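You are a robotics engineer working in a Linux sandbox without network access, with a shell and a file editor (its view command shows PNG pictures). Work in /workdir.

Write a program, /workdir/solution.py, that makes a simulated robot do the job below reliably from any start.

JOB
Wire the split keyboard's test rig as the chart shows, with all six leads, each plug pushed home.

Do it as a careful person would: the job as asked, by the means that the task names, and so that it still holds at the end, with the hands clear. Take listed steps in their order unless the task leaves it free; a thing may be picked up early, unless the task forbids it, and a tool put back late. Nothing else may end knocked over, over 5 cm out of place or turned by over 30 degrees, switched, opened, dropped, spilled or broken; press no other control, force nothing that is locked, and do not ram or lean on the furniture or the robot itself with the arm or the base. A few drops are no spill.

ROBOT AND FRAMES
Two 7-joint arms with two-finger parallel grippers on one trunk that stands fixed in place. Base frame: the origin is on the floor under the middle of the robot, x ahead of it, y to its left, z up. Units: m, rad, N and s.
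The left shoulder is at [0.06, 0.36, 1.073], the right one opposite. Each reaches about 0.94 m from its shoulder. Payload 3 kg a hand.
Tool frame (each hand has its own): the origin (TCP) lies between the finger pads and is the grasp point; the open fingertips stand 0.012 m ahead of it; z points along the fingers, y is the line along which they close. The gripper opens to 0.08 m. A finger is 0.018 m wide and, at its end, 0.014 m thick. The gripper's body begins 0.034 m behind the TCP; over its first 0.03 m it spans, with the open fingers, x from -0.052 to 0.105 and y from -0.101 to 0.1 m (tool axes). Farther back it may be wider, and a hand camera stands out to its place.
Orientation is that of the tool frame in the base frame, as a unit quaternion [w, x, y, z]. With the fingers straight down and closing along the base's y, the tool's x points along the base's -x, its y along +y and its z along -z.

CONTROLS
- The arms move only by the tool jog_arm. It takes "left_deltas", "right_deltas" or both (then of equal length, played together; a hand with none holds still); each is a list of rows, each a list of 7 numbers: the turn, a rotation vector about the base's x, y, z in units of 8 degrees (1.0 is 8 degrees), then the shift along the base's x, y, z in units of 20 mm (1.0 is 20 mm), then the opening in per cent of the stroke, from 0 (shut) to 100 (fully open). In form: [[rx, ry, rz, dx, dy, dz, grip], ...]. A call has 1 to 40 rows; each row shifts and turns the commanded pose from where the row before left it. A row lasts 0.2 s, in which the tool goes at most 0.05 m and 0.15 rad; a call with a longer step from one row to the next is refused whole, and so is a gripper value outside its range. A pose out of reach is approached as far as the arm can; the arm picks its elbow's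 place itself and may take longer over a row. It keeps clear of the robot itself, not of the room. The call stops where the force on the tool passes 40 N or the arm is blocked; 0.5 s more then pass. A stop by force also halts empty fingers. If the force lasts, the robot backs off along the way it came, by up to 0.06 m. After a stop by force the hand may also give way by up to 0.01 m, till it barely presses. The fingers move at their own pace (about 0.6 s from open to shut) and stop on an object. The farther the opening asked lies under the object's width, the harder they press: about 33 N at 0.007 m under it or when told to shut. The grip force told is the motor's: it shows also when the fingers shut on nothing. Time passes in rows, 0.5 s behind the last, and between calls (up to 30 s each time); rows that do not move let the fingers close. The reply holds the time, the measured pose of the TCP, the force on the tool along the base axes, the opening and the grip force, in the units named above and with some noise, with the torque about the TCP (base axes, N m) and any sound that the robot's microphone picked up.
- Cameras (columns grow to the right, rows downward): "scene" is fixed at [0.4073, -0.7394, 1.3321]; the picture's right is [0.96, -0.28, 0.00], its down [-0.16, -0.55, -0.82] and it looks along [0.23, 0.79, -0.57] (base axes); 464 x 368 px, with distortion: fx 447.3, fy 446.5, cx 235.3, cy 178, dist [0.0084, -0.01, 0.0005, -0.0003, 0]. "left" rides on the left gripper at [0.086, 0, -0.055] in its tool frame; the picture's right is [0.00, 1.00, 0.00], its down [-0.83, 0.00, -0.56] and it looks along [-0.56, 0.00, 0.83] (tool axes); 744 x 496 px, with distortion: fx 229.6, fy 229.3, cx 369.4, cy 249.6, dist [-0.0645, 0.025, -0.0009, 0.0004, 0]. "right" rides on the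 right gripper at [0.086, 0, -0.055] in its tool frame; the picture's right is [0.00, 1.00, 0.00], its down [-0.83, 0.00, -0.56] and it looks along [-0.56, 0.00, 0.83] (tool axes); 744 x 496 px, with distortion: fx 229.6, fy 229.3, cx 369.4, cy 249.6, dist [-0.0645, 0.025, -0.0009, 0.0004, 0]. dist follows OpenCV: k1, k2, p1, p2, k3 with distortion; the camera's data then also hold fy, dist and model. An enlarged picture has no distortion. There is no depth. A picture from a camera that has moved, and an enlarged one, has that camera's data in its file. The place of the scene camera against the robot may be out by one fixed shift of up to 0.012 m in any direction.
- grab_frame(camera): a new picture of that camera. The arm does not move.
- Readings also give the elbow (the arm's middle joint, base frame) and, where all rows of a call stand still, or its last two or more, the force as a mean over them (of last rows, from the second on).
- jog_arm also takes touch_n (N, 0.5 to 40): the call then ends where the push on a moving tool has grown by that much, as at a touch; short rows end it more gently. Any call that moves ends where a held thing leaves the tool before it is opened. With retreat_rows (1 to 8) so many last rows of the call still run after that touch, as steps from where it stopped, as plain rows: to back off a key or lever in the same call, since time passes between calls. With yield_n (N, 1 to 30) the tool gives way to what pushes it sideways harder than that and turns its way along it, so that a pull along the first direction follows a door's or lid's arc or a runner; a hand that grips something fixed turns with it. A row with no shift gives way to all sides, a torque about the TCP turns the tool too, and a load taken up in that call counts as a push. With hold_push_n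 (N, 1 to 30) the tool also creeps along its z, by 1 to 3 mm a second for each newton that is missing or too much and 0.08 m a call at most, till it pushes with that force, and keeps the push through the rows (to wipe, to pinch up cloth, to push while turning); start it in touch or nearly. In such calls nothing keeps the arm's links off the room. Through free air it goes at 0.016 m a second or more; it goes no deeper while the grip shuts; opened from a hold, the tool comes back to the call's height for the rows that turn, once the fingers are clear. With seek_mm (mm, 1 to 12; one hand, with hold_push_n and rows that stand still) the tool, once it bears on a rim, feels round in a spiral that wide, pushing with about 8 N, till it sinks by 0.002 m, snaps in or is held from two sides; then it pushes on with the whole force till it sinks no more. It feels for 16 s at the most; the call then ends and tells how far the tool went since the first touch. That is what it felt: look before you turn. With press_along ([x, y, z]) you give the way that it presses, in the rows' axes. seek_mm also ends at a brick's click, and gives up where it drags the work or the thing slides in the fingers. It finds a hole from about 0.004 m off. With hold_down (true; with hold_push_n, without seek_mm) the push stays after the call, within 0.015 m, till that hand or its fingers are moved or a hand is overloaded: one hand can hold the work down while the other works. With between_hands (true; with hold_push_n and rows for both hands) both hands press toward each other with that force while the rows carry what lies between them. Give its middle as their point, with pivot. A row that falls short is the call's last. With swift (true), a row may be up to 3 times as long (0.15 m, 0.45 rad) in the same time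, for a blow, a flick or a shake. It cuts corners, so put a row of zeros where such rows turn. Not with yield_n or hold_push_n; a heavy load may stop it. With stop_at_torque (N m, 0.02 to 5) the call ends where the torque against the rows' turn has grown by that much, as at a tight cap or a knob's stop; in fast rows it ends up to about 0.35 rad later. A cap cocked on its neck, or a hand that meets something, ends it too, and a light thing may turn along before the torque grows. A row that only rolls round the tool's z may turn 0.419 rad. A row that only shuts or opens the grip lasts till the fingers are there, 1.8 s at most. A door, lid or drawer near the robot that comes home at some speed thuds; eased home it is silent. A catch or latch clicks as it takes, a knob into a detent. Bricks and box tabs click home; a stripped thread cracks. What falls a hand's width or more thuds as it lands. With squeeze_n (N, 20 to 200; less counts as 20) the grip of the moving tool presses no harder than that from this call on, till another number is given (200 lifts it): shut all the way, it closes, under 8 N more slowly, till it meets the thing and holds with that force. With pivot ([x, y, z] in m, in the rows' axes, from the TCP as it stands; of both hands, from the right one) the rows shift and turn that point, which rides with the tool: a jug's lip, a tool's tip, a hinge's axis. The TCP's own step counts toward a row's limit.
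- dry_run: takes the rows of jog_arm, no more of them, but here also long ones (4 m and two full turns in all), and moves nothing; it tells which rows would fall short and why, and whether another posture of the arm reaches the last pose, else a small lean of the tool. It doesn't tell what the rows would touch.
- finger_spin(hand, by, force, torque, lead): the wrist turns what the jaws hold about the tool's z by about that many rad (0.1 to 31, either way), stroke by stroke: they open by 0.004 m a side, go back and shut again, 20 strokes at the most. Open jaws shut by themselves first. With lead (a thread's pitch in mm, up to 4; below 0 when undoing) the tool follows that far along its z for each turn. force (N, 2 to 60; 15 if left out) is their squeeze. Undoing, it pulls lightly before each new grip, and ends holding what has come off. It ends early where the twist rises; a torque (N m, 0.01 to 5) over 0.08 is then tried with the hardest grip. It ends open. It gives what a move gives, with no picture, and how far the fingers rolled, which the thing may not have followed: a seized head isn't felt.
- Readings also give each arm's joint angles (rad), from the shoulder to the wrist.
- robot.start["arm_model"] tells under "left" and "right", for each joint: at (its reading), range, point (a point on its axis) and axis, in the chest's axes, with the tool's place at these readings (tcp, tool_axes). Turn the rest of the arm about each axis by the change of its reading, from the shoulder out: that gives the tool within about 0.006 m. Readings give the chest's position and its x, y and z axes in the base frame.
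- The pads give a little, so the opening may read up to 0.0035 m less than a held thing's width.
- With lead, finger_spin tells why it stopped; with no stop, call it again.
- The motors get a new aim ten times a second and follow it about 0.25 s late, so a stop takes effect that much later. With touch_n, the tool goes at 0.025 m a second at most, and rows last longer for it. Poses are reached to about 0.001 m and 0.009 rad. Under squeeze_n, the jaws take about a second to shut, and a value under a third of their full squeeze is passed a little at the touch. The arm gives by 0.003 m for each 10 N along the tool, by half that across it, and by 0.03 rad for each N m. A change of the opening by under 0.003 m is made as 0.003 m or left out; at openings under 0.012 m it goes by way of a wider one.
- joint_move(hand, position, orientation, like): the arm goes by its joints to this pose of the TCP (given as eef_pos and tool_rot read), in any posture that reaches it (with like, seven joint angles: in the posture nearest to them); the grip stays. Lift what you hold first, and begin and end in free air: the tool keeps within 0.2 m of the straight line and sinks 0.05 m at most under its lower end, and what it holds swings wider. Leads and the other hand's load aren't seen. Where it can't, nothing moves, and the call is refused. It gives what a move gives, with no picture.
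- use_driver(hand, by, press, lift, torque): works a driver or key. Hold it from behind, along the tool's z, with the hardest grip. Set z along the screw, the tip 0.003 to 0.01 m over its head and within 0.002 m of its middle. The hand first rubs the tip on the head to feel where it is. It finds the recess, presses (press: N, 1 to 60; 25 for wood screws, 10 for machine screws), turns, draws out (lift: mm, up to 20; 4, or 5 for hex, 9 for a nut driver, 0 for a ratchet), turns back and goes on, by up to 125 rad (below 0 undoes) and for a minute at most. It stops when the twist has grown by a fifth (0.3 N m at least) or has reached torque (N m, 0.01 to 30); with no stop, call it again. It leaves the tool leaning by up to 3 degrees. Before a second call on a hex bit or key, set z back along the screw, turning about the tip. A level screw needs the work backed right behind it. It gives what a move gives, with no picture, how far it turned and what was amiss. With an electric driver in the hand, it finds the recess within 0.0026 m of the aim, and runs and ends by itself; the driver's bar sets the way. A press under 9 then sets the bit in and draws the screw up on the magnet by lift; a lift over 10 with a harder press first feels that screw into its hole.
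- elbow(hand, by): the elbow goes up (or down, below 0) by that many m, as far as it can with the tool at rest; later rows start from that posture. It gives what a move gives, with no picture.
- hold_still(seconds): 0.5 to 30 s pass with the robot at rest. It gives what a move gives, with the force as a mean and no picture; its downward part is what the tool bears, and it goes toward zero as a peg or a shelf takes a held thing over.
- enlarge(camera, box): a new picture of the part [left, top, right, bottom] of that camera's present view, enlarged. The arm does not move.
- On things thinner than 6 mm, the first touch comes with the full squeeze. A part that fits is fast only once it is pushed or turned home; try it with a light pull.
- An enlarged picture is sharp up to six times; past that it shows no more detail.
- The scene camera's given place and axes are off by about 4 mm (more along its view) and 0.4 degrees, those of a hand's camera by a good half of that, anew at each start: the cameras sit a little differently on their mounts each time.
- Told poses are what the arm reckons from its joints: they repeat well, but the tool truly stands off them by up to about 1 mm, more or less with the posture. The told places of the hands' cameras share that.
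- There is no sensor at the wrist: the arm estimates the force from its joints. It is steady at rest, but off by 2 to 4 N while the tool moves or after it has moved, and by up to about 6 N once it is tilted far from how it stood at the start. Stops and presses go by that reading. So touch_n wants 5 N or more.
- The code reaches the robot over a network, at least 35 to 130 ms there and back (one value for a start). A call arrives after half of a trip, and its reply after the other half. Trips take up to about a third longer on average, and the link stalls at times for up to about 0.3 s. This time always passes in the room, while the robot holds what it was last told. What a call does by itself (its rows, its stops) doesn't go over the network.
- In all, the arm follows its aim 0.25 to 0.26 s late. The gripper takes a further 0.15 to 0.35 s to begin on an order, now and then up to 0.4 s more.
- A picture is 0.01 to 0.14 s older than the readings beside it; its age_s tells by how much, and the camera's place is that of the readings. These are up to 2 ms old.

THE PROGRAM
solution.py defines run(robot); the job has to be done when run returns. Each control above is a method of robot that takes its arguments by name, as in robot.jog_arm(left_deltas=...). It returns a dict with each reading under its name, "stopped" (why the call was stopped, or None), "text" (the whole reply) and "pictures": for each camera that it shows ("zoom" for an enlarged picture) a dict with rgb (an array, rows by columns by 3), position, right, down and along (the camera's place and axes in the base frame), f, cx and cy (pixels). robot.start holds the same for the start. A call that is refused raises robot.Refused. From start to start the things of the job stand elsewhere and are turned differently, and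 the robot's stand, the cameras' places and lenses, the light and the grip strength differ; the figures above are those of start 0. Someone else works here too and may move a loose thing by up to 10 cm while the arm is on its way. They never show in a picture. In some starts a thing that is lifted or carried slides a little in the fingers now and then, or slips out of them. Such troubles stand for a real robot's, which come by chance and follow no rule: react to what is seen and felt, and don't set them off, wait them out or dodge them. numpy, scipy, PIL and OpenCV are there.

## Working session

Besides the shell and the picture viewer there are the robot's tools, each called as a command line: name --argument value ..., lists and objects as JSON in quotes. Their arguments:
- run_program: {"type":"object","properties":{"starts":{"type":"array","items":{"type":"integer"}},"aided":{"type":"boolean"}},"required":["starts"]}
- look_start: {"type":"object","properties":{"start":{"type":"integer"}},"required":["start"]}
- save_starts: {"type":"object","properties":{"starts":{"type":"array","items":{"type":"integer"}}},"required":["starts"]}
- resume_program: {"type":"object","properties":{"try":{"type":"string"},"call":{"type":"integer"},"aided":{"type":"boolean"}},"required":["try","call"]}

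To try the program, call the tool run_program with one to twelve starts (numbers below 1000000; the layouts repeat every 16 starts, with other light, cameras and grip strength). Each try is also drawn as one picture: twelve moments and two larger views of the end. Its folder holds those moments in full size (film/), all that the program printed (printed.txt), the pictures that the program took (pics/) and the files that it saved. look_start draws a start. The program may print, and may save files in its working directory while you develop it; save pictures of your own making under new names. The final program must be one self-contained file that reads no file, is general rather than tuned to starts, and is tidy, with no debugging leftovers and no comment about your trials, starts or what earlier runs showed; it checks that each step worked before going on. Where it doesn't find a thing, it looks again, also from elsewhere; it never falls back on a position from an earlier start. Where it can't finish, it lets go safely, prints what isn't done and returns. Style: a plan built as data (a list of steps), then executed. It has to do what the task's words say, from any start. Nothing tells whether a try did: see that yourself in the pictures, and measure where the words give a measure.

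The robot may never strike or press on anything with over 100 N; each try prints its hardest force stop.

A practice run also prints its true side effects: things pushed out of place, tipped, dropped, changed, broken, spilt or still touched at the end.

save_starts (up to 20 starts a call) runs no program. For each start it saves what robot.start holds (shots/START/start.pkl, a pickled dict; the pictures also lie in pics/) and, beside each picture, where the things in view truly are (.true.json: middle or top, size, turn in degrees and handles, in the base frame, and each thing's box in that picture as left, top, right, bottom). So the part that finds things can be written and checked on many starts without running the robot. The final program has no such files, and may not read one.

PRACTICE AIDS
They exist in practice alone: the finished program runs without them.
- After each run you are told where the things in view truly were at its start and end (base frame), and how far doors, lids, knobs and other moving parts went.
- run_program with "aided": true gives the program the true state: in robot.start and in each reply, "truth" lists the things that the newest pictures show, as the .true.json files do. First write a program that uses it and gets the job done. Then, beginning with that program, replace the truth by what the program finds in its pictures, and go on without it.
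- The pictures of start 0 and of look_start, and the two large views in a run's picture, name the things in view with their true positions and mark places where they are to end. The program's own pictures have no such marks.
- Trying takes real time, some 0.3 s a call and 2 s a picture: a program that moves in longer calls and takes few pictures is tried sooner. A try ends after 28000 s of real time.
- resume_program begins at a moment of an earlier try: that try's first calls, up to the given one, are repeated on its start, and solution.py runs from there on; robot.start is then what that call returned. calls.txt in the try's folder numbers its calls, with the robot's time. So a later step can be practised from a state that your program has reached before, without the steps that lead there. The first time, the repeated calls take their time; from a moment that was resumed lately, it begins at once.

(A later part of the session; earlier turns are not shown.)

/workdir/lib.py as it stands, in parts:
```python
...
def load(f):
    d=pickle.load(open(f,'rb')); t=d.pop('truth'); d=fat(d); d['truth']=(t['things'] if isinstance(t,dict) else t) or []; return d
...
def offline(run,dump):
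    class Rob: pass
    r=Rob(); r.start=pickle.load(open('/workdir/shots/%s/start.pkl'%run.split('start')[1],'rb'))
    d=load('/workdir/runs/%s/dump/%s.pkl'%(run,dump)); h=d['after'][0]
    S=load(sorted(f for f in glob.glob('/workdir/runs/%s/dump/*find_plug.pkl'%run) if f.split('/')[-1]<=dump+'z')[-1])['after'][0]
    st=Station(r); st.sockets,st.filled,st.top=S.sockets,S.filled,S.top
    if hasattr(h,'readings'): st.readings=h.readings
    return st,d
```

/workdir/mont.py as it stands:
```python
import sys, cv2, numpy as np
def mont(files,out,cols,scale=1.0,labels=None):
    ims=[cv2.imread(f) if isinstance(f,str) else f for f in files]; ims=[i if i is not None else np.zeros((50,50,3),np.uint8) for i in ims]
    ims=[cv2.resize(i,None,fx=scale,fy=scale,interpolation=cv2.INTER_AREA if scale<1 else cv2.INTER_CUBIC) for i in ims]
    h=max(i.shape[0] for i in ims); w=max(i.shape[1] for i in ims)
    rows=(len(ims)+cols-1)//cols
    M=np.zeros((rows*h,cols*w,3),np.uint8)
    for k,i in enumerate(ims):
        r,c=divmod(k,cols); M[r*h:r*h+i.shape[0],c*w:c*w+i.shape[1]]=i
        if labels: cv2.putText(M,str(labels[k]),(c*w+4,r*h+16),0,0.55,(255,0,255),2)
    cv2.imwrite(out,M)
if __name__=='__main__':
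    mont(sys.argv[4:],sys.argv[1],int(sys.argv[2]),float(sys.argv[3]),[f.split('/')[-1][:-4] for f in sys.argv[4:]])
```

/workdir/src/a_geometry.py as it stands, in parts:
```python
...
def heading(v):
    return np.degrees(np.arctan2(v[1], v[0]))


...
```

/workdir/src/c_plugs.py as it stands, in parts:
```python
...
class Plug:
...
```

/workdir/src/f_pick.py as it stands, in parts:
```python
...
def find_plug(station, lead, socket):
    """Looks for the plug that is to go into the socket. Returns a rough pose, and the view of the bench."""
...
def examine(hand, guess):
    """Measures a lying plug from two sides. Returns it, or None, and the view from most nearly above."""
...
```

```bash
cd /workdir && cat > t45.py <<'P'
from lib import *
for R in sorted(glob.glob('runs/01[2-8]*')+glob.glob('runs/02[47]*')):
    out=[]; S=None
    for f in sorted(glob.glob(R+'/dump/*find_plug.pkl')+glob.glob(R+'/dump/*examine.pkl'),key=lambda f:int(f.split('/')[-1].split('_')[0])):
        d=pickle.load(open(f,'rb'))
        if 'find_plug' in f: S=d['args'][0][1]; lead=d['args'][1]; continue
        if lead['colour']!='white' or not d['result'] or not d['result'][0]: continue
        p=Plug(**d['result'][0][1]); a=[S['sockets'][e] for e in lead['ends'] if e in S['filled']]
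        if a: v=p.rear-a[0]; out.append('[%d d%d h%d r%d]'%((heading(v))%360-180,np.hypot(*v[:2])*1000,heading(p.along)%360-180,p.roll))
        else: out.append('r%d'%p.roll)
    print(R[5:].replace('start',''),' '.join(out))
P
python t45.py
```

```text
012_33 
012_43 r-2 [4 d166 h10 r2]
012_44 r3 [9 d183 h18 r2]
012_47 r0 r-1 [-20 d240 h-9 r88] [20 d177 h32 r1]
013_33 r-2 [-7 d168 h-4 r-1]
013_43 r-2 [2 d155 h15 r2]
013_44 r3 [9 d182 h17 r1]
013_50 r0 [-1 d139 h19 r2]
014_43 r-1 [2 d149 h10 r3]
014_44 r3 [-4 d153 h4 r-3]
014_50 r1 [20 d169 h9 r3]
014_52 r1 [11 d182 h10 r3]
015_50 
016_50 r1 [8 d177 h-20 r20] [1 d176 h-9 r33] [2 d177 h-10 r32] [2 d177 h-10 r32] [1 d177 h-10 r33] [2 d177 h-8 r32] [1 d177 h-10 r32] [2 d177 h-8 r33] [2 d178 h-10 r33] [1 d178 h-12 r33] [1 d177 h-11 r31] [1 d176 h-9 r32] [2 d177 h-9 r32] [1 d177 h-10 r32] [1 d177 h-10 r32]
016_53 r4 [10 d222 h21 r-85] [4 d192 h47 r3] [7 d184 h33 r-8]
016_54 r-2 [6 d217 h29 r2]
016_55 r1 [13 d206 h37 r3]
016_56 r-1 [26 d140 h31 r2]
016_57 r-3 r-37 r-31 r-29 r-13 r-6 r22 r2 r-26 r-42 r-33 r-37
016_58 r-1 [25 d146 h30 r-88] [5 d174 h13 r2] [10 d178 h12 r2]
016_63 r2 [-25 d203 h-10 r-2]
017_50 
018_50 r-89 r-78 r1 [11 d173 h13 r1]
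018_55 r-5 [8 d212 h23 r-87] [-1 d183 h31 r89] [14 d197 h50 r-88] [5 d186 h50 r-54] [-2 d185 h29 r88] [12 d197 h46 r-67] [-2 d181 h29 r88] [11 d195 h43 r-85] [3 d187 h39 r-70] [3 d186 h36 r-84] [2 d183 h43 r-63] [-2 d182 h27 r88] [10 d197 h38 r-88] [3 d188 h35 r-77] [3 d184 h35 r-85]
018_56 r0 [-1 d208 h20 r-2]
018_57 r-2 [7 d212 h30 r2]
024_50 r86 r86 r-1 [10 d176 h27 r-88] [-35 d235 h-29 r87] [34 d235 h30 r-88] [-30 d246 h-61 r32] [-31 d224 h-6 r-3] [-33 d227 h10 r-2] [-30 d232 h0 r-2] [-29 d223 h-7 r-2] [-38 d233 h31 r-4] [49 d165 h-23 r-2]
024_55 r-6 [14 d185 h25 r3]
024_59 r-3 [4 d186 h15 r3]
024_60 r-2 [28 d145 h17 r2]
024_61 r-2 r-2 [3 d207 h26 r2]
024_62 r0 [14 d128 h16 r-87] [-37 d233 h-34 r-2]
024_64 r-2 [-4 d212 h18 r-2]
024_65 r-2 [4 d215 h14 r-88] [-38 d248 h-38 r87] [32 d236 h44 r-80] [-43 d248 h-26 r-3]
027_66 r2 r89 r88 r88 r88 r89 r89 r89 r88 r88 r-1 r-89 r1 [1 d149 h-57 r89] [35 d234 h17 r77] [-4 d195 h-33 r75] [36 d234 h21 r66] [-5 d192 h-23 r80] [36 d233 h22 r51] [-4 d192 h-24 r69] [37 d235 h22 r40] [-6 d193 h-5 r11]
027_67 r-1 [0 d228 h-4 r-2]
027_71 r2 [9 d164 h17 r3]
027_75 r1 [5 d221 h14 r-88] [-32 d240 h-48 r88] [26 d228 h65 r3]
```

```bash
cd /workdir && cat build.sh && wc -l src/*.py && cat src/a_geometry.py src/d_arm.py
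```

```text
#!/bin/bash
# build.sh [dev] [extra file]
cd /workdir
python - "$@" <<'P'
import sys,glob
s='\n\n\n'.join(open(f).read().strip('\n') for f in sorted(glob.glob('src/[a-h]_*.py')))+'\n'
if len(sys.argv)>1:
    s+=open('devwrap.py').read()
    for f in sys.argv[2:]: s+='\n'+open(f).read()
compile(s,'solution.py','exec'); open('solution.py','w').write(s); print(len(s.split('\n')),'lines')
P
   60 src/a_geometry.py
  182 src/b_vision.py
  200 src/c_plugs.py
  345 src/d_arm.py
   58 src/e_survey.py
  341 src/f_pick.py
  221 src/g_insert.py
   58 src/h_plan.py
 1465 total
"""Wires the split keyboard's test rig: six leads, twelve plugs, each pushed home."""
import re
from collections import namedtuple
from contextlib import suppress
from dataclasses import dataclass
from functools import lru_cache

import cv2
import numpy as np
from scipy.optimize import least_squares
from scipy.spatial import ConvexHull
from scipy.spatial.transform import Rotation

X, Y, Z = np.eye(3)
HANDS = ("left", "right")
SIDE = {"left": 1, "right": -1}


# ---------------------------------------------------------------- geometry

def unit(v):
    return v / np.linalg.norm(v, axis=-1, keepdims=True)


def turn(axis, degrees):
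    return Rotation.from_rotvec(np.radians(degrees) * axis).as_matrix()


def turn_between(a, b):
    """The rotation vector that takes attitude a to attitude b."""
    return Rotation.from_matrix(b @ np.swapaxes(a, -1, -2)).as_rotvec()


def attitude(azimuth, tilt, roll=0.0):
    """Fingers down, rolled about themselves, then tilted towards the azimuth (degrees)."""
    return turn(Z, azimuth) @ turn(Y, -tilt) @ turn(Z, roll) @ np.diag([-1.0, 1.0, -1.0])


def heading(v):
    return np.degrees(np.arctan2(v[1], v[0]))


def at_height(p, z):
    return np.array([p[0], p[1], z])


# ---------------------------------------------------------------- the rig

SOCKETS = {   # by ring colour, from left to right
    "red": ("left POWER", "tester POWER L", "tester POWER R", "right POWER"),
    "yellow": ("left SCAN", "tester SCAN L", "tester SCAN R", "right SCAN"),
    "white": ("left USB", "tester USB"),
    "blue": ("left LINK", "right LINK"),
}
FRONT_ROW = ("left POWER", "left SCAN", "left USB", "left LINK", "tester SCAN L", "tester USB",
             "tester SCAN R", "right LINK", "right SCAN", "right POWER")


def box_of(socket):
    return socket.split()[0]
# ---------------------------------------------------------------- arms

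STROKE = 0.08
UPRIGHT = [np.array([0.3, 0.6, 0.0, 1.9, 0.0, 0.9, roll]) for roll in (1.2, -0.8, -2.8)]
TURNED_BACK = UPRIGHT[-1:]    # the hand's camera is on the side away from the robot
WRIST_OVER = [np.array([0.5 - 0.5 * swivel, 0.9, swivel, 1.7, -2.4, 0.6, -0.3]) for swivel in (0.0, -0.5, -1.0)]


class Setback(Exception):
    """Something did not work out; the step may be tried afresh."""


class Refusal(Setback):
    """The robot or the arm's model ruled a move out."""


def block(xs, ys, zs, spacing=0.012):
    ticks = [np.linspace(a, b, max(2, int(abs(b - a) / spacing) + 1)) for a, b in (xs, ys, zs)]
    points = np.stack(np.meshgrid(*ticks, indexing="ij"), -1).reshape(-1, 3)
    return points[np.any([np.isin(points[:, k], ends) for k, ends in enumerate((xs, ys, zs))], axis=0)]


HAND_BODY = np.concatenate([
    block((-0.016, 0.016), (-0.100, 0.100), (-0.035, -0.045)),            # palm
    block((-0.024, 0.024), (-0.102, 0.102), (-0.055, -0.100), 0.02),
    block((-0.052, -0.029), (-0.018, 0.018), (-0.044, -0.082)),           # box opposite the camera
    [[x, 0, -0.044] for x in np.arange(-0.049, -0.03, 0.003)],
    [[x, y, z] for x, z in ((0.093, -0.050), (0.107, -0.069), (0.075, -0.059), (0.088, -0.082), (0.055, -0.075))
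     for y in (-0.014, 0, 0.014)],                                        # camera
    *[CIRCLE[::2] * 0.044 + [0, 0, z] for z in (-0.111, -0.15)]])         # wrist


def finger_corners(gap):
    """Points on the two fingers in the tool frame, one array for each."""
    finger = np.array([[x, gap / 2 + share * thick, z] for z, thick in ((0.012, 0.014), (-0.007, 0.015), (-0.021, 0.020),
                                                                       (-0.035, 0.026))
                       for x in (-0.009, 0, 0.009) for share in (0, 0.5, 1)])
    return finger, finger * [1, -1, 1]


def box_distance(points, boxes):
    """For each set of points, how far it stays out of all boxes (low and high corners)."""
    points = points[..., None, :].astype(np.float32)
    return np.maximum(boxes[:, 0] - points, points - boxes[:, 1]).max(-1).min((-1, -2))


class Kinematics:
    def __init__(self, start, hand):
        model = start["arm_model"][hand]
        chest, origin = np.array(start["chest axes"], float), np.array(start["chest position"], float)
        self.zero, self.range = np.array(model["at"], float), np.array(model["range"], float)
        self.points = np.array(model["point"]) @ chest + origin
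        self.axes = unit(np.array(model["axis"]) @ chest)
        self.tcp = np.array(model["tcp"]) @ chest + origin
        self.tool = Rotation.from_matrix((np.array(model["tool_axes"]) @ chest).T).as_matrix()
        self.cross = np.cross(np.eye(3), self.axes[:, None])

    def forward(self, joints):
        """For rows of joint angles: the tool's places and axes, and the joints' points and axes."""
        spin, shift = np.tile(np.eye(3), (len(joints), 1, 1)), np.zeros((len(joints), 3))
        points, axes = [], []
        for k, angle in enumerate((joints - self.zero).T[:, :, None, None]):
            points.append(spin @ self.points[k] + shift)
            axes.append(spin @ self.axes[k])
            spin = spin @ (np.eye(3) + np.sin(angle) * self.cross[k] + (1 - np.cos(angle)) * self.cross[k] @ self.cross[k])
            shift = points[k] - spin @ self.points[k]
        return spin @ self.tcp + shift, spin @ self.tool, np.stack(points, 1), np.stack(axes, 1)

    def inverse(self, places, tools, seeds):
        """Joint angles near the seeds for rows of poses, and a strain for each: infinite where out of reach."""
        joints, low, high = np.array(seeds, float), self.range[:, 0] + 0.06, self.range[:, 1] - 0.06
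        low[3] = 0.6
        for n in range(45):
            place, tool, points, axes = self.forward(joints)
            error = np.c_[places - place, 0.3 * turn_between(tool, tools)]
            if n == 44 or (n > 15 and abs(error).max() < 2e-4):
                break
            ease = np.clip(np.minimum(joints - low, high - joints) / 0.3, 0.05, 1)
            jacobian = np.concatenate([np.cross(axes, place[:, None] - points), 0.3 * axes], 2).transpose(0, 2, 1)
            wish = (n < 15) * (0.1 * (seeds - joints) + 0.15 * (1 - ease) * np.sign(low + high - 2 * joints))
            weighted = (jacobian * ease[:, None]).transpose(0, 2, 1)
            rest = error[..., None] - jacobian @ wish[..., None]
            step = wish + (weighted @ np.linalg.solve(jacobian @ weighted + 3e-4 * np.eye(6), rest))[..., 0]
            joints = np.clip(joints + step / np.maximum(1, abs(step).max(1, keepdims=True) / 0.5), low, high)
        tight = 1 - np.clip(np.minimum(joints - low, high - joints) / 0.4, 0, 1)
        strain = (tight ** 2).sum(1) + 0.15 * joints[:, 2] ** 2 + 0.5 * np.maximum(joints[:, 2], 0) ** 2
        return joints, np.where(abs(error).max(1) < 5e-4, strain, np.inf)

    def bulges(self, joints):
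        """The middles of balls that wrap the wrist and the forearm."""
        place, tool, points, axes = self.forward(joints)
        wrist, elbow = points[:, 5], points[:, 3]
        return np.stack([place - 0.2 * tool[:, :, 2], wrist + 0.04 * axes[:, 5], wrist - 0.04 * axes[:, 5],
                         0.7 * wrist + 0.3 * elbow, 0.35 * wrist + 0.65 * elbow, elbow], 1)


class Hand:
    """One arm with its gripper and camera."""

    def __init__(self, station, name):
        self.station, self.name = station, name
        self.kinematics = Kinematics(station.readings, name)
        self.opening = self.gap
        self.mount, self.mat = np.zeros(6), None
        self.held = None    # the plug between the fingers, in the tool frame
        self.width = 0.0    # the gap that it left when it was gripped

    def reading(self, key):
        return np.array(self.station.readings[f"{self.name}_{key}"], float)

    @property
    def place(self):
        return self.reading("eef_pos")

    @property
    def axes(self):
        return Rotation.from_quat(np.roll(self.reading("tool_rot"), -1)).as_matrix()

    @property
    def joints(self):
        return self.reading("joint angles")

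    @property
    def force(self):
        return self.reading("wrist_force")

    @property
    def shoulder(self):
        return self.kinematics.points[1]

    @property
    def gap(self):
        return float(self.reading("finger_gap"))

    def clearance(self, places, tools, joints=None, gap=None):
        """For rows of poses, the room (m) that is left beyond a safe margin."""
        boxes, bench = self.station.obstacles(), self.station.bench
        fingers = np.concatenate(finger_corners(self.gap if gap is None else gap))
        body, fingers = (places[:, None] + part @ tools.transpose(0, 2, 1) for part in (HAND_BODY, fingers))
        room = [box_distance(body, boxes) - 0.0015, body[..., 2].min(1) - bench - 0.014,
                box_distance(fingers, boxes) - 0.001, fingers[..., 2].min(1) - bench + 0.004]
        if joints is not None:
            balls = self.kinematics.bulges(joints)
            room += [box_distance(balls, boxes) - 0.06, balls[..., 2].min(1) - bench - 0.07]
        return np.min(room, axis=0)

    def postures(self, places, tools, seeds, gap=None):
        """For rows of poses, the easiest joint angles and their strain: infinite where there are none that clear."""
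        count = len(seeds)
        places, tools = np.repeat(places, count, 0), np.repeat(tools, count, 0)
        joints, strain = self.kinematics.inverse(places, tools, np.tile(seeds, (len(places) // count, 1)))
        found = np.isfinite(strain)
        if found.any():
            strain[found] += np.where(self.clearance(places[found], tools[found], joints[found], gap) > 0, 0, np.inf)
        best = strain.reshape(-1, count).argmin(1) + np.arange(0, len(strain), count)
        return joints[best], strain[best]

    def jog(self, *poses, pace=0.04, opening=None, **options):
        """Straight moves through (place, axes) poses, at one pace (m a row) or one each. Returns what stopped them."""
        self.opening = self.opening if opening is None else opening
        grip, rows = float(np.clip(100 * self.opening / STROKE, 0, 100)), []
        place, axes = self.place, self.axes
        poses = poses or [(place, axes)]
        for (next_place, next_axes), step in zip(poses, np.resize(pace, len(poses))):
            shift, spin = next_place - place, turn_between(axes, next_axes)
            count = int(max(np.linalg.norm(shift) / step, np.linalg.norm(spin) / 0.14)) + 1
            rows += [np.r_[spin / count / np.radians(8), shift / count / 0.02, grip].tolist()] * count
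            place, axes = next_place, next_axes
        for first in range(0, len(rows), 40):
            stopped = self.station.call("jog_arm", **{f"{self.name}_deltas": rows[first:first + 40]}, **options)
            if stopped:
                return stopped
        return None

    def glide(self, *poses, **options):
        """A jog through free air that has to arrive."""
        stopped = self.jog(*poses, **options)
        if not stopped and np.linalg.norm(self.place - poses[-1][0]) > 0.004:    # after a push the aim lies off the tool
            stopped = self.jog(poses[-1], pace=0.01)
        self.confirm(stopped, poses[-1][0])

    def move_joints(self, place, axes, joints):
        """One joint move; says whether the robot accepted it."""
        try:
            stopped = self.station.call("joint_move", hand=self.name, position=place.tolist(), like=joints.tolist(),
                                        orientation=np.roll(Rotation.from_matrix(axes).as_quat(), 1).tolist())
        except Refusal:
            return False
        self.confirm(stopped, place)
        return True

    def swing(self, place, axes, seeds):
        """A move by the joints: in two halves if it is refused whole, and higher up if the way is not clear."""
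        start, start_axes = self.place, self.axes
        for rise in (0, 0.07, 0.15) if self.held else (0, 0.07, 0.15, 0.25):
            height = max(start[2], place[2]) + rise
            begin, end = (at_height(start, height), at_height(place, height)) if rise else (start, place)
            (first,), (first_strain,) = self.postures(begin[None], start_axes[None], [self.joints])
            (last,), (last_strain,) = self.postures(end[None], axes[None], seeds)
            if np.isinf(last_strain) or (rise and np.isinf(first_strain)):
                continue
            path = np.linspace(first if rise else self.joints, last, 17)[1:]
            places, tools = self.kinematics.forward(path)[:2]
            if self.clearance(places, tools, path).min() < 0.004:
                continue
            if rise:
                self.glide((begin, start_axes))
            if self.move_joints(end, axes, last) or \
                    self.move_joints(places[7], tools[7], path[7]) and self.move_joints(end, axes, last):
                if rise:
                    self.glide((place, axes))
                return
            start, start_axes = self.place, self.axes
        raise Refusal(f"the {self.name} arm has no clear way")

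    def straight_way(self, *poses, opening=None):
        """For straight moves through the poses: the last joint angles, and the greatest strain on the way."""
        shares, places, tools = np.linspace(0, 1, 9)[1:, None], [], []
        for (place, axes), (next_place, next_axes) in zip([(self.place, self.axes), *poses], poses):
            places.append(place + shares * (next_place - place))
            tools.append(Rotation.from_rotvec(shares * turn_between(axes, next_axes)).as_matrix() @ axes)
        joints, strain = self.postures(np.concatenate(places), np.concatenate(tools), [self.joints], opening)
        keeps_posture = abs(np.diff(np.r_[[self.joints], joints], axis=0)).max() < 0.4
        return joints[-1], strain.max() if keeps_posture else np.inf

    def can_glide(self, *poses):
        return np.isfinite(self.straight_way(*poses)[1])

    def go(self, place, axes, seeds, opening=None):
        """To a pose in free air: straight if the arm can keep its posture with ease, else by the joints."""
        joints, strain = self.straight_way((place, axes), opening=opening)
        same_wrist = any((joints[4] > -1.2) == (seed[4] > -1.2) and abs(joints[6] - seed[6]) < 3 for seed in seeds)
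        if strain < 1.0 and same_wrist:
            self.glide((place, axes), opening=opening)
            return
        self.swing(place, axes, seeds)
        if opening is not None and abs(opening - self.opening) > 0.001:
            self.jog(opening=opening)

    def hold(self, plug):
        self.held, self.width = plug, self.gap

    def confirm(self, stopped, place):
        if self.held and self.gap < 0.4 * self.width:
            self.held = None
            raise Setback("the plug slipped out of the fingers")
        if stopped or np.linalg.norm(self.place - place) > 0.01:
            raise Setback(f"the {self.name} arm fell short: {stopped}")

    def picture(self, around=None, size=0.045):
        """The camera's whole view, or an enlargement of what lies within the size of the point."""
        self.station.settle()
        if around is None:
            picture = self.station.ask("grab_frame", camera=self.name)["pictures"][self.name]
        else:
            lens = self.lens()
            uv = lens.project(around + size * np.r_[np.eye(3), -np.eye(3)])
            limit = np.array(lens.rgb.shape[1::-1])
            low = np.clip(uv.min(0), 0, limit - 40)
            high = np.clip(uv.max(0), low + 40, limit)
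            box = [int(v) for v in np.r_[low, high]]
            picture = self.station.ask("enlarge", camera=self.name, box=box)["pictures"]["zoom"]
        view = View(picture, self.name, self.axes, self.mount, self.mat)
        parts = [finger * [1.1, 1.04, 1] for finger in finger_corners(self.gap)]
        if self.held:
            parts.append(self.held.place + block((-0.013, 0.013), (-0.005, 0.005), (-0.004, 0.004)) @ self.held.axes.T)
        view.hidden = [self.place + part @ self.axes.T for part in parts]
        return view

    def lens(self):
        """The camera as it stands now, without a new picture."""
        start = self.station.robot.start
        picture = dict(start["pictures"][self.name])
        spin = self.axes @ Rotation.from_quat(np.roll(start[f"{self.name}_tool_rot"], -1)).as_matrix().T
        picture["position"] = self.place + spin @ (np.array(picture["position"]) - start[f"{self.name}_eef_pos"])
        picture.update({key: spin @ picture[key] for key in ("right", "down", "along")})
        return View(picture, self.name, self.axes, self.mount)


class Station:
    """The robot, and what it knows of the bench and the rig."""

    def __init__(self, robot):
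        self.robot, self.readings = robot, robot.start
        self.hands = {name: Hand(self, name) for name in HANDS}
        self.sockets = {}       # name: the middle of its mouth
        self.filled = set()     # the sockets that hold their plug
        self.mirages = []       # where something seemed to be a plug but could not be measured as one
        self.heard = set()      # the sounds that nobody has dealt with yet
        self.at_rest = True
        self.top = 0.78         # the height of the rig's boxes, until it is measured

    @property
    def bench(self):
        return self.top - 0.04

    @property
    def middle(self):
        return self.sockets["tester USB"]

    def ask(self, tool, **arguments):
        """Calls the robot and notes what it heard."""
        try:
            reply = getattr(self.robot, tool)(**arguments)
        except self.robot.Refused as refusal:
            raise Refusal(f"{tool} was refused: {refusal}") from refusal
        for line in reply["text"].splitlines():
            if "heard" in line:
                self.heard |= {sound for sound in ("snap", "pop") if sound in line}
        return reply

    def call(self, tool, **arguments):
        """A call that brings new readings. Returns what stopped it."""
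        self.readings, self.at_rest = self.ask(tool, **arguments), tool == "hold_still"
        return self.readings["stopped"]

    def settle(self):
        if not self.at_rest:
            self.call("hold_still", seconds=0.5)

    def row(self, socket):
        """The front-row sockets of the box that has this socket, from left to right."""
        return np.array([self.sockets[name] for name in FRONT_ROW if box_of(name) == box_of(socket)])

    def obstacles(self):
        """Boxes (low and high corners) around the rig, the plugs in it and the furniture beside it."""
        if not self.sockets:
            return np.array([[[0.3, -1, 0], [2, 1, self.top + 0.03]]], np.float32)
        x, y, top = self.middle
        boxes = [((x + 0.13, y - 0.3, 0), (2, 2, top + 0.24)),                  # the charts
                 ((x - 0.12, -2, 0), (2, y - 0.40, top + 0.20)),                # the cabinet
                 ((x, -2, 0), (2, y - 0.45, top + 0.35)),                       # what stands on it
                 ((x - 0.24, y + 0.315, 0), (x - 0.115, 2, top - 0.012)),       # the tray
                 ((x - 0.24, y + 0.345, 0), (2, 2, top - 0.012))]               # its neighbours
        for name in ("left", "tester", "right"):
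            row = self.row(name)
            low, high = row.min(0), row.max(0)
            boxes.append(((low[0] - 0.019, low[1] - 0.026, 0), (2, high[1] + 0.026, top)))
            if name != "tester":
                boxes.append(((low[0] + 0.03, low[1] - 0.01, 0), (2, high[1] + 0.01, top + 0.016)))
        boxes += [(self.sockets[name] - [0.007, 0.008, 0], self.sockets[name] + [0.007, 0.008, 0.04])
                  for name in self.filled]
        return np.array(boxes, np.float32)
```

```bash
cd /workdir && cat src/f_pick.py
```

```text
# ---------------------------------------------------------------- taking a plug

GRIP_BACK = 0.0175   # the grip, behind the body's front
GRIP_DEPTH = 0.0085  # the plug's axis, ahead of the TCP
CORD_HEIGHT = 0.004
TIPPED = 38          # rolled by more degrees than this, a flat plug cannot be gripped by its narrow sides
ARM_ROOM = 0.47      # nearer to its shoulder than this, an arm cannot lay a lead


@dataclass
class Lead:
    colour: str
    ends: tuple                 # its two sockets
    laid: np.ndarray = None     # where a plug of it was last laid down

    def anchor(self, station):
        """The mouth of the socket that already holds this lead, if there is one."""
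        return next((station.sockets[end] for end in self.ends if end in station.filled), None)

    def onward(self, station, socket):
        """Along y, the way from this socket to the lead's other one."""
        return np.sign(sum(station.sockets[end][1] - station.sockets[socket][1] for end in self.ends))


def grip_angles(socket, anchored):
    """Between fingers and plug, best first. Over the back row the hand has to slope; over a rising cord it must not."""
    if socket not in FRONT_ROW:
        return 62, 65, 68
    return (75, 79, 70) if anchored else (72, 76, 68)


def nominal_hold(colour, angle):
    along = turn(Y, -angle) @ Z
    place = GRIP_DEPTH * Z + along * (GRIP_BACK - SHAPES[colour].body / 2)
    return Plug(colour, place, np.c_[along, Y, np.cross(along, Y)])


def plugging_attitude(hand, held, socket):
    """The hand's attitude that sets the held plug upright in the socket, with its joint angles and their strain."""
    station = hand.station
    first, last = station.row(socket)[[0, -1]]
    swings = np.array([0, 6, -6, 12, -12, 18, -18] if held.is_round else [0, 2, -2, 4, -4])
    along = unit(held.along * [1, 0, 1])
    across = Y if held.is_round else unit(held.axes[:, 1] - along * (along @ held.axes[:, 1]))
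    in_hand = np.array([along, across, np.cross(along, across)])
    for lean in (0, 2, 4, 6):    # a slight lean lifts the hand off the box's edge
        tools = turn(Y, lean) @ plug_axes(heading(first - last) + 90 + swings, 90) @ in_hand
        places = station.sockets[socket] + [0.002, 0, -held.shape.pin] - tools @ held.tip
        joints, strain = hand.postures(places, tools, WRIST_OVER, 2 * held.shape.wide + 0.008)
        strain += abs(swings) / 30 + lean / 10
        if np.isfinite(strain).any():
            break
    best = strain.argmin()
    return tools[best], joints[best], strain[best]


def choose_hand(station, lead, socket, spot):
    """The hand that most easily reaches both the socket and the plug's place."""
    hold = nominal_hold(lead.colour, grip_angles(socket, lead.anchor(station) is not None)[0])

    def effort(hand):
        reach = hand.postures(at_height(spot, station.top + 0.06)[None], attitude(0, 15)[None], UPRIGHT, 0.02)[1][0]
        parked = abs(hand.place[1]) > PARKED[1] - 0.02
        return min(plugging_attitude(hand, hold, socket)[2], 10) + reach + 0.15 * parked - SIDE[hand.name] * spot[1]

    return take_turn(station, min(station.hands.values(), key=effort).name)


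def cord_cover(view, points, colours=SOCKETS):
    return np.max([view.sample(view.colour(name), points) for name in colours], axis=0)


def cover_beside(view, plug, bench, behind):
    """How much other leads cover the bench beside a finger-wide piece of the plug: (distances, shares)."""
    along, across = unit(plug.along * [1, 1, 0]), unit(np.cross(Z, plug.along))
    ahead, aside = np.meshgrid(np.linspace(-0.01, 0.01, 21) - behind, np.arange(0.0025, 0.028, 0.001))
    cover = 0
    for sign in (-1, 1):
        edge = at_height(plug.place, bench + CORD_HEIGHT / 2) + sign * plug.shape.wide * across
        points = edge + ahead[..., None] * along + sign * aside[..., None] * across
        in_sight = abs(unit(np.cross(points - view.place, plug.along)) @ (plug.place - view.place)) > plug.shape.wide + 0.003
        cover += (cord_cover(view, points) * in_sight).mean(1)
    return aside[:, 0], cover


def elbow_room(view, plug, bench):
    """How far to both sides of the plug's body the bench is bare of cords."""
    aside, cover = cover_beside(view, plug, bench, 0.005)
    return aside[np.argmax(np.r_[cover[:-1] > 0.15, True])]


def look_down(hand, y, azimuth):
    """A picture of the bench in front of the rig."""
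    x, _, top = hand.station.middle
    tilt, ahead = (-10, -0.16) if azimuth == 0 else (0, -0.15)
    hand.go(np.array([x + ahead, y, top + 0.13]), attitude(azimuth, tilt), UPRIGHT, STROKE)
    return hand.picture()


def loose_plugs(view, station, colour):
    x, y, _ = station.middle
    low, high = max(view.place[1] - 0.25, y - 0.36), min(view.place[1] + 0.25, y + 0.36)
    plugs = spot_plugs(view, colour, (x - 0.33, low), (x + 0.05, high), station.bench + SHAPES[colour].thin)
    return [plug for plug in plugs if plug.quality > 0.72 and (plug.place[0] < x - 0.015 or abs(plug.place[1] - y) > 0.26)
            and sum(np.linalg.norm(plug.place - mirage) < 0.015 for mirage in station.mirages) < 2]


def find_plug(station, lead, socket):
    """Looks for the plug that is to go into the socket. Returns a rough pose, and the view of the bench."""
    anchor, (x, y, _) = lead.anchor(station), station.middle
    between = np.mean([station.sockets[end][1] for end in lead.ends])
    spot = np.array([x - 0.12, between, station.bench]) if lead.laid is None else lead.laid
    hand = choose_hand(station, lead, socket, spot)
    facing = 0 if anchor is None else 180
    for shift, azimuth in ((0, facing), (0, 180 - facing), (0.12, 0), (-0.12, 0), (0.24, 0), (-0.24, 0)):
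        if abs(spot[1] + shift - y) > 0.3:
            continue
        view = look_down(hand, spot[1] + shift, azimuth)
        plugs = loose_plugs(view, station, lead.colour)
        if anchor is not None:
            plugs = [plug for plug in plugs if np.linalg.norm(plug.place - anchor) < 0.33]
        if plugs:
            break
    else:
        raise Setback(f"no loose {lead.colour} plug was found")
    plugs = [plug for plug in plugs if plug.quality > max(p.quality for p in plugs) - 0.2]

    def doubt(plug):    # two plugs side by side are those of a lead that has not been touched yet
        twins = sum(np.linalg.norm(p.place - plug.place) < 0.07 and p.along @ plug.along > 0.95 for p in plugs)
        return np.linalg.norm(plug.place - spot) - 0.06 * plug.along @ unit(plug.place - anchor) + 0.2 * twins

    if anchor is not None:
        return min(plugs, key=doubt), view
    if lead.laid is None and len(SOCKETS[lead.colour]) > 2:    # of two like leads, the one on this side
        spot = max(plugs, key=lambda plug: (between - y) * plug.place[1]).place
    nearest = min(plugs, key=lambda plug: np.linalg.norm(plug.place - spot))
    pair = [plug for plug in plugs if np.linalg.norm(plug.place - nearest.place) < 0.08]
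    return max(pair, key=lambda p: min(elbow_room(view, p, station.bench), 0.021)
               + 0.02 * lead.onward(station, socket) * p.place[1]), view


def examine(hand, guess):
    """Measures a lying plug from two sides. Returns it, or None, and the view from most nearly above."""
    station, axes, views = hand.station, attitude(heading(guess.along), 8), []
    over = guess.place + 0.06 * guess.along + 0.09 * Z
    inward = axes[:, 1] * np.sign(axes[:, 1] @ (station.middle - 0.2 * X - over))
    places = over + np.outer([0.07, -0.005], inward)
    foremost = places[:, 0].max() + (HAND_BODY @ axes[0]).max()
    for place in places - X * max(foremost - station.middle[0] + 0.01, 0):    # cords arch over the rig
        hand.go(place, axes, UPRIGHT, STROKE)
        views.insert(0, hand.picture(guess.place, 0.045))
    seen = spot_plugs(views[0], guess.colour, guess.place - 0.035, guess.place + 0.035, guess.place[2])
    if seen:
        plug = measure_lying(views, min(seen, key=lambda p: np.linalg.norm(p.place - guess.place) - 0.03 * p.quality))
        if plug.quality > 0.45:
            return plug, views[0]
    station.mirages.append(guess.place)
    return None, views[0]


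def lowest_fingertip(place, axes, gap):
    return (place + np.concatenate(finger_corners(gap)) @ axes.T)[:, 2].min()


def grasp_pose(station, plug, angle):
    """The hand's pose for gripping a lying plug, with the camera on the cord's side."""
    across = unit(np.cross(Z, plug.along))
    fingers = np.cos(np.radians(angle)) * plug.along + np.sin(np.radians(angle)) * np.cross(across, plug.along)
    axes = np.c_[np.cross(across, fingers), across, fingers]
    place = plug.place + plug.along * (plug.shape.body / 2 - GRIP_BACK) - GRIP_DEPTH * fingers
    place[2] += 0.005 * np.sin(np.radians(abs(plug.roll)))    # room to press it flat
    return place + Z * max(station.bench - 0.0005 - lowest_fingertip(place, axes, 0.02), 0), axes


def come_down(hand, place, axes, opening, slack):
    """Lowers the open fingers gently; what they land on, they roll aside by spreading. Says whether they got down."""
    for _ in range(2):
        hand.glide((place + 0.018 * Z, axes), pace=0.015)
        if hand.opening != opening:
            hand.jog(opening=opening)
        hand.jog((place + 0.004 * Z, axes), (place, axes), pace=(0.003, 0.001), touch_n=7)
        if hand.place[2] < place[2] + slack:
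            return True
        hand.jog((hand.place - 0.0015 * Z, axes))
        hand.jog(opening=opening + 0.04)
    return False


def close_on(hand, plug, place, axes, seeds, opening, gaps, slack=0.003):
    """Shuts the fingers around the plug. Says whether they now hold it, by the gap they leave."""
    try:
        hand.go(place + 0.06 * Z, axes, seeds, opening)
    except Refusal:
        return False
    if come_down(hand, place, axes, opening, slack):
        hand.jog(opening=0)
        held = plug.moved(-hand.axes.T @ hand.place, hand.axes.T).centred()
        if hand.gap > gaps[1] and not plug.is_round:    # caught by its edges, it rolls flat when pressed on the bench
            for step in (-0.013, 0.013):
                hand.jog((hand.place + step * Z, hand.axes), pace=0.003)
        if gaps[0] < hand.gap < gaps[1]:
            hand.hold(held)
            return True
        hand.jog(opening=opening)
    hand.glide((place + 0.06 * Z, axes), pace=0.015)
    return False


def grip_for_plugging(hand, lead, socket, plug, room):
    """Says whether the plug could be gripped at an angle that suits the socket."""
    width = 2 * plug.shape.wide
    opening = width + 2 * np.clip(room - 0.016, 0.004, 0.009)
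    anchored = lead.anchor(hand.station) is not None
    seeds = TURNED_BACK if anchored else UPRIGHT    # turning the long way round would wind an anchored cord up
    for angle in grip_angles(socket, anchored):
        place, axes = grasp_pose(hand.station, plug, angle)
        if np.isfinite(hand.postures(place[None], axes[None], seeds, opening)[1][0]) and \
                np.isfinite(plugging_attitude(hand, nominal_hold(lead.colour, angle), socket)[2]):
            gaps = width - 0.0028, width + (0.0006 if plug.is_round else -0.0002)
            return close_on(hand, plug, place, axes, seeds, opening, gaps)
    return False


def grip_for_shifting(hand, plug, view):
    """Pinches the plug somewhere along its length, above the cords around it, or else its own cord."""
    bench, opening = hand.station.bench, 2 * plug.shape.wide + 0.008
    tools = np.array([attitude(heading(plug.along) + half_turn, 0) for half_turn in (0, 180)])

    def crowding(behind):
        aside, cover = cover_beside(view, plug, bench, behind)
        return cover[aside < 0.019].mean() + 4 * abs(behind)

    for behind in sorted((0, 0.012, -0.012, 0.023), key=crowding) + [0.04, 0.06]:
        place = plug.place - behind * plug.along + (GRIP_DEPTH - 0.001) * Z
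        lowest, gaps = (CORD_HEIGHT, (0.005, opening - 0.003)) if behind < 0.03 else (0, (0.0008, 0.005))
        place[2] = max(place[2] - CORD_HEIGHT + lowest, bench + lowest + 0.0115)
        slack = max(plug.place[2] + plug.shape.thin * (behind < 0.02) + 0.01 - place[2], 0.003)
        joints, strain = hand.postures(np.array([place, place]), tools, UPRIGHT, opening)
        best = np.argmin(strain + abs(joints[:, 6] - hand.kinematics.range[6].mean()))    # room to turn both ways
        if np.isfinite(strain[best]) and close_on(hand, plug, place, tools[best], UPRIGHT, opening, gaps, slack):
            return True
    return False


def free_spot(view, hand, colour, wished, room, leeway, lying=None):
    """Where near the wished place a plug can lie with that much room from the other leads."""
    station = hand.station
    grid = level_grid(wished - [0.12, 0.25, 0], wished + [0.12, 0.25, 0], station.bench + CORD_HEIGHT / 2, 0.0015)
    cover = cord_cover(view, grid, [name for name in SOCKETS if name != colour])
    if lying is not None:
        beside = abs((grid - lying.place) @ unit(np.cross(Z, lying.along))) > 0.02
        cover = np.maximum(cover, beside * cord_cover(view, grid, [colour]))
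    free = 0.0015 * cv2.distanceTransform((cv2.blur(cover, (3, 3)) < 0.4).astype(np.uint8), cv2.DIST_L2, 3)
    offset, detour = grid - station.middle, abs(grid - wished)
    barred = (abs(offset[..., 0] + 0.155) > 0.085) | (abs(offset[..., 1]) > 0.25) | (detour > [0.07, leeway, 1]).any(-1)
    cramped = np.maximum(ARM_ROOM - np.linalg.norm((grid - hand.shoulder)[..., :2], axis=-1), 0)
    crowded = 0.25 * np.maximum(1 - free / room, 0) + 0.6 * np.maximum(1 - free / 0.028, 0)
    cost = crowded + np.linalg.norm(detour * [1.8, 1, 0], axis=-1) + barred + 20 * cramped
    return grid.reshape(-1, 3)[cost.argmin()]


def resting_place(hand, lead, lying):
    """Where the held plug is best laid with its cord drawn out, a point that it is to point away from, and the
    sense in which it has to roll to lie flat."""
    station, anchor, here = hand.station, lead.anchor(hand.station), hand.place[1]
    x, y, _ = station.middle
    sense = -np.sign(lying.roll) if lying and abs(lying.roll) > TIPPED else 0
    if anchor is not None:
        aside = np.clip(here - anchor[1], -0.1, 0.1)
        if sense:    # a wide swing of the cord about its socket rolls the plug
            sense = -np.sign(aside) if abs(aside) > 0.06 else sense
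            aside = 0.14 * sense
        return np.array([x - 0.205, anchor[1] + aside, station.bench]), anchor, sense
    if lying:
        pointing = 1 if lying.along[0] > -0.3 else -1
        wished = np.array([x - 0.1475 + 0.0575 * pointing, np.clip(here, y - 0.2, y + 0.2), station.bench])
        return wished, wished - pointing * X, sense
    tail = np.array([x - 0.15, here if lead.laid is None else lead.laid[1], station.bench])
    return tail + np.copysign(0.18, y - tail[1]) * Y, tail, sense


def lay_down(hand, lead, view=None, lying=None, roll=0):
    """Lays the held plug on a free part of the bench, so that it can be gripped for plugging in."""
    station, held = hand.station, hand.held
    wished, tail, sense = resting_place(hand, lead, lying)
    tilt = np.clip(np.degrees(np.arcsin(held.along[2])), 0, 25) * (lying is None)

    def hold_over(point):
        tool = attitude(heading(point - tail) + 180 * (held.along[0] > 0), tilt)
        over = at_height(point - tool @ held.place, station.top + 0.07)
        hand.glide((at_height(hand.place, max(hand.place[2], over[2])), hand.axes), pace=0.02)
        if hand.can_glide((over, hand.axes)):
            hand.glide((over, hand.axes), pace=0.02)
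        hand.go(over, tool, UPRIGHT)
        return over, tool

    if view is None:
        hold_over(wished)
        view = hand.picture()
    spot = free_spot(view, hand, lead.colour, wished, 0.036, 0.2 if lead.anchor(station) is None else 0.12, lying)
    above, axes = hold_over(spot)
    axes = turn(unit((spot - tail) * [1, 1, 0]), sense * roll) @ axes
    place = at_height(above, station.bench + 0.018 + 0.0008 * abs(sense * roll))
    hand.glide((above, axes), (place + 0.025 * Z, axes), pace=0.02)
    hand.jog((place, axes), pace=0.003, touch_n=7)
    if lying or lead.laid is None or lead.anchor(station) is not None:    # else its mate lies better, and comes next
        lead.laid = spot
    let_go(hand)


def let_go(hand):
    """Opens the fingers a little and draws them back, clear of the rig."""
    station, width, hand.held = hand.station, hand.gap, None
    hand.jog(opening=min(max(width, 0.011) + 0.01, STROKE))
    back = hand.place - 0.035 * hand.axes[:, 2]
    if hand.axes[2, 2] < -0.65:
        hand.jog((back, hand.axes), (at_height(back, max(back[2], station.top + 0.06)), hand.axes), pace=(0.012, 0.03))
    else:
        away = np.array([min(back[0], station.middle[0] - 0.11), back[1], station.top + 0.07])
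        hand.jog((back, hand.axes), (away, hand.axes), (away + 0.07 * Z, hand.axes), pace=(0.012, 0.025, 0.035))


def pick_up(station, lead, socket):
    """Grips the plug for this socket, first shifting it if it lies awkwardly. Returns the hand."""
    shifts = 0
    for _ in range(6):
        if "pop" in station.heard:
            raise Setback("a plug was pulled out")
        guess, bench_view = find_plug(station, lead, socket)
        hand = choose_hand(station, lead, socket, guess.place)
        plug, view = examine(hand, guess)
        if plug is None:
            continue
        room = elbow_room(view, plug, station.bench)
        if abs(plug.roll) < TIPPED and (room > 0.017 or shifts > 1) and grip_for_plugging(hand, lead, socket, plug, room):
            return hand
        if grip_for_shifting(hand, plug, view):
            stuck_on_edge = shifts and abs(plug.roll) > 60 and lead.anchor(station) is None
            lay_down(hand, lead, bench_view, plug, 45 if stuck_on_edge else 0)
        shifts += 1
    raise Setback("the plug could not be gripped")
```

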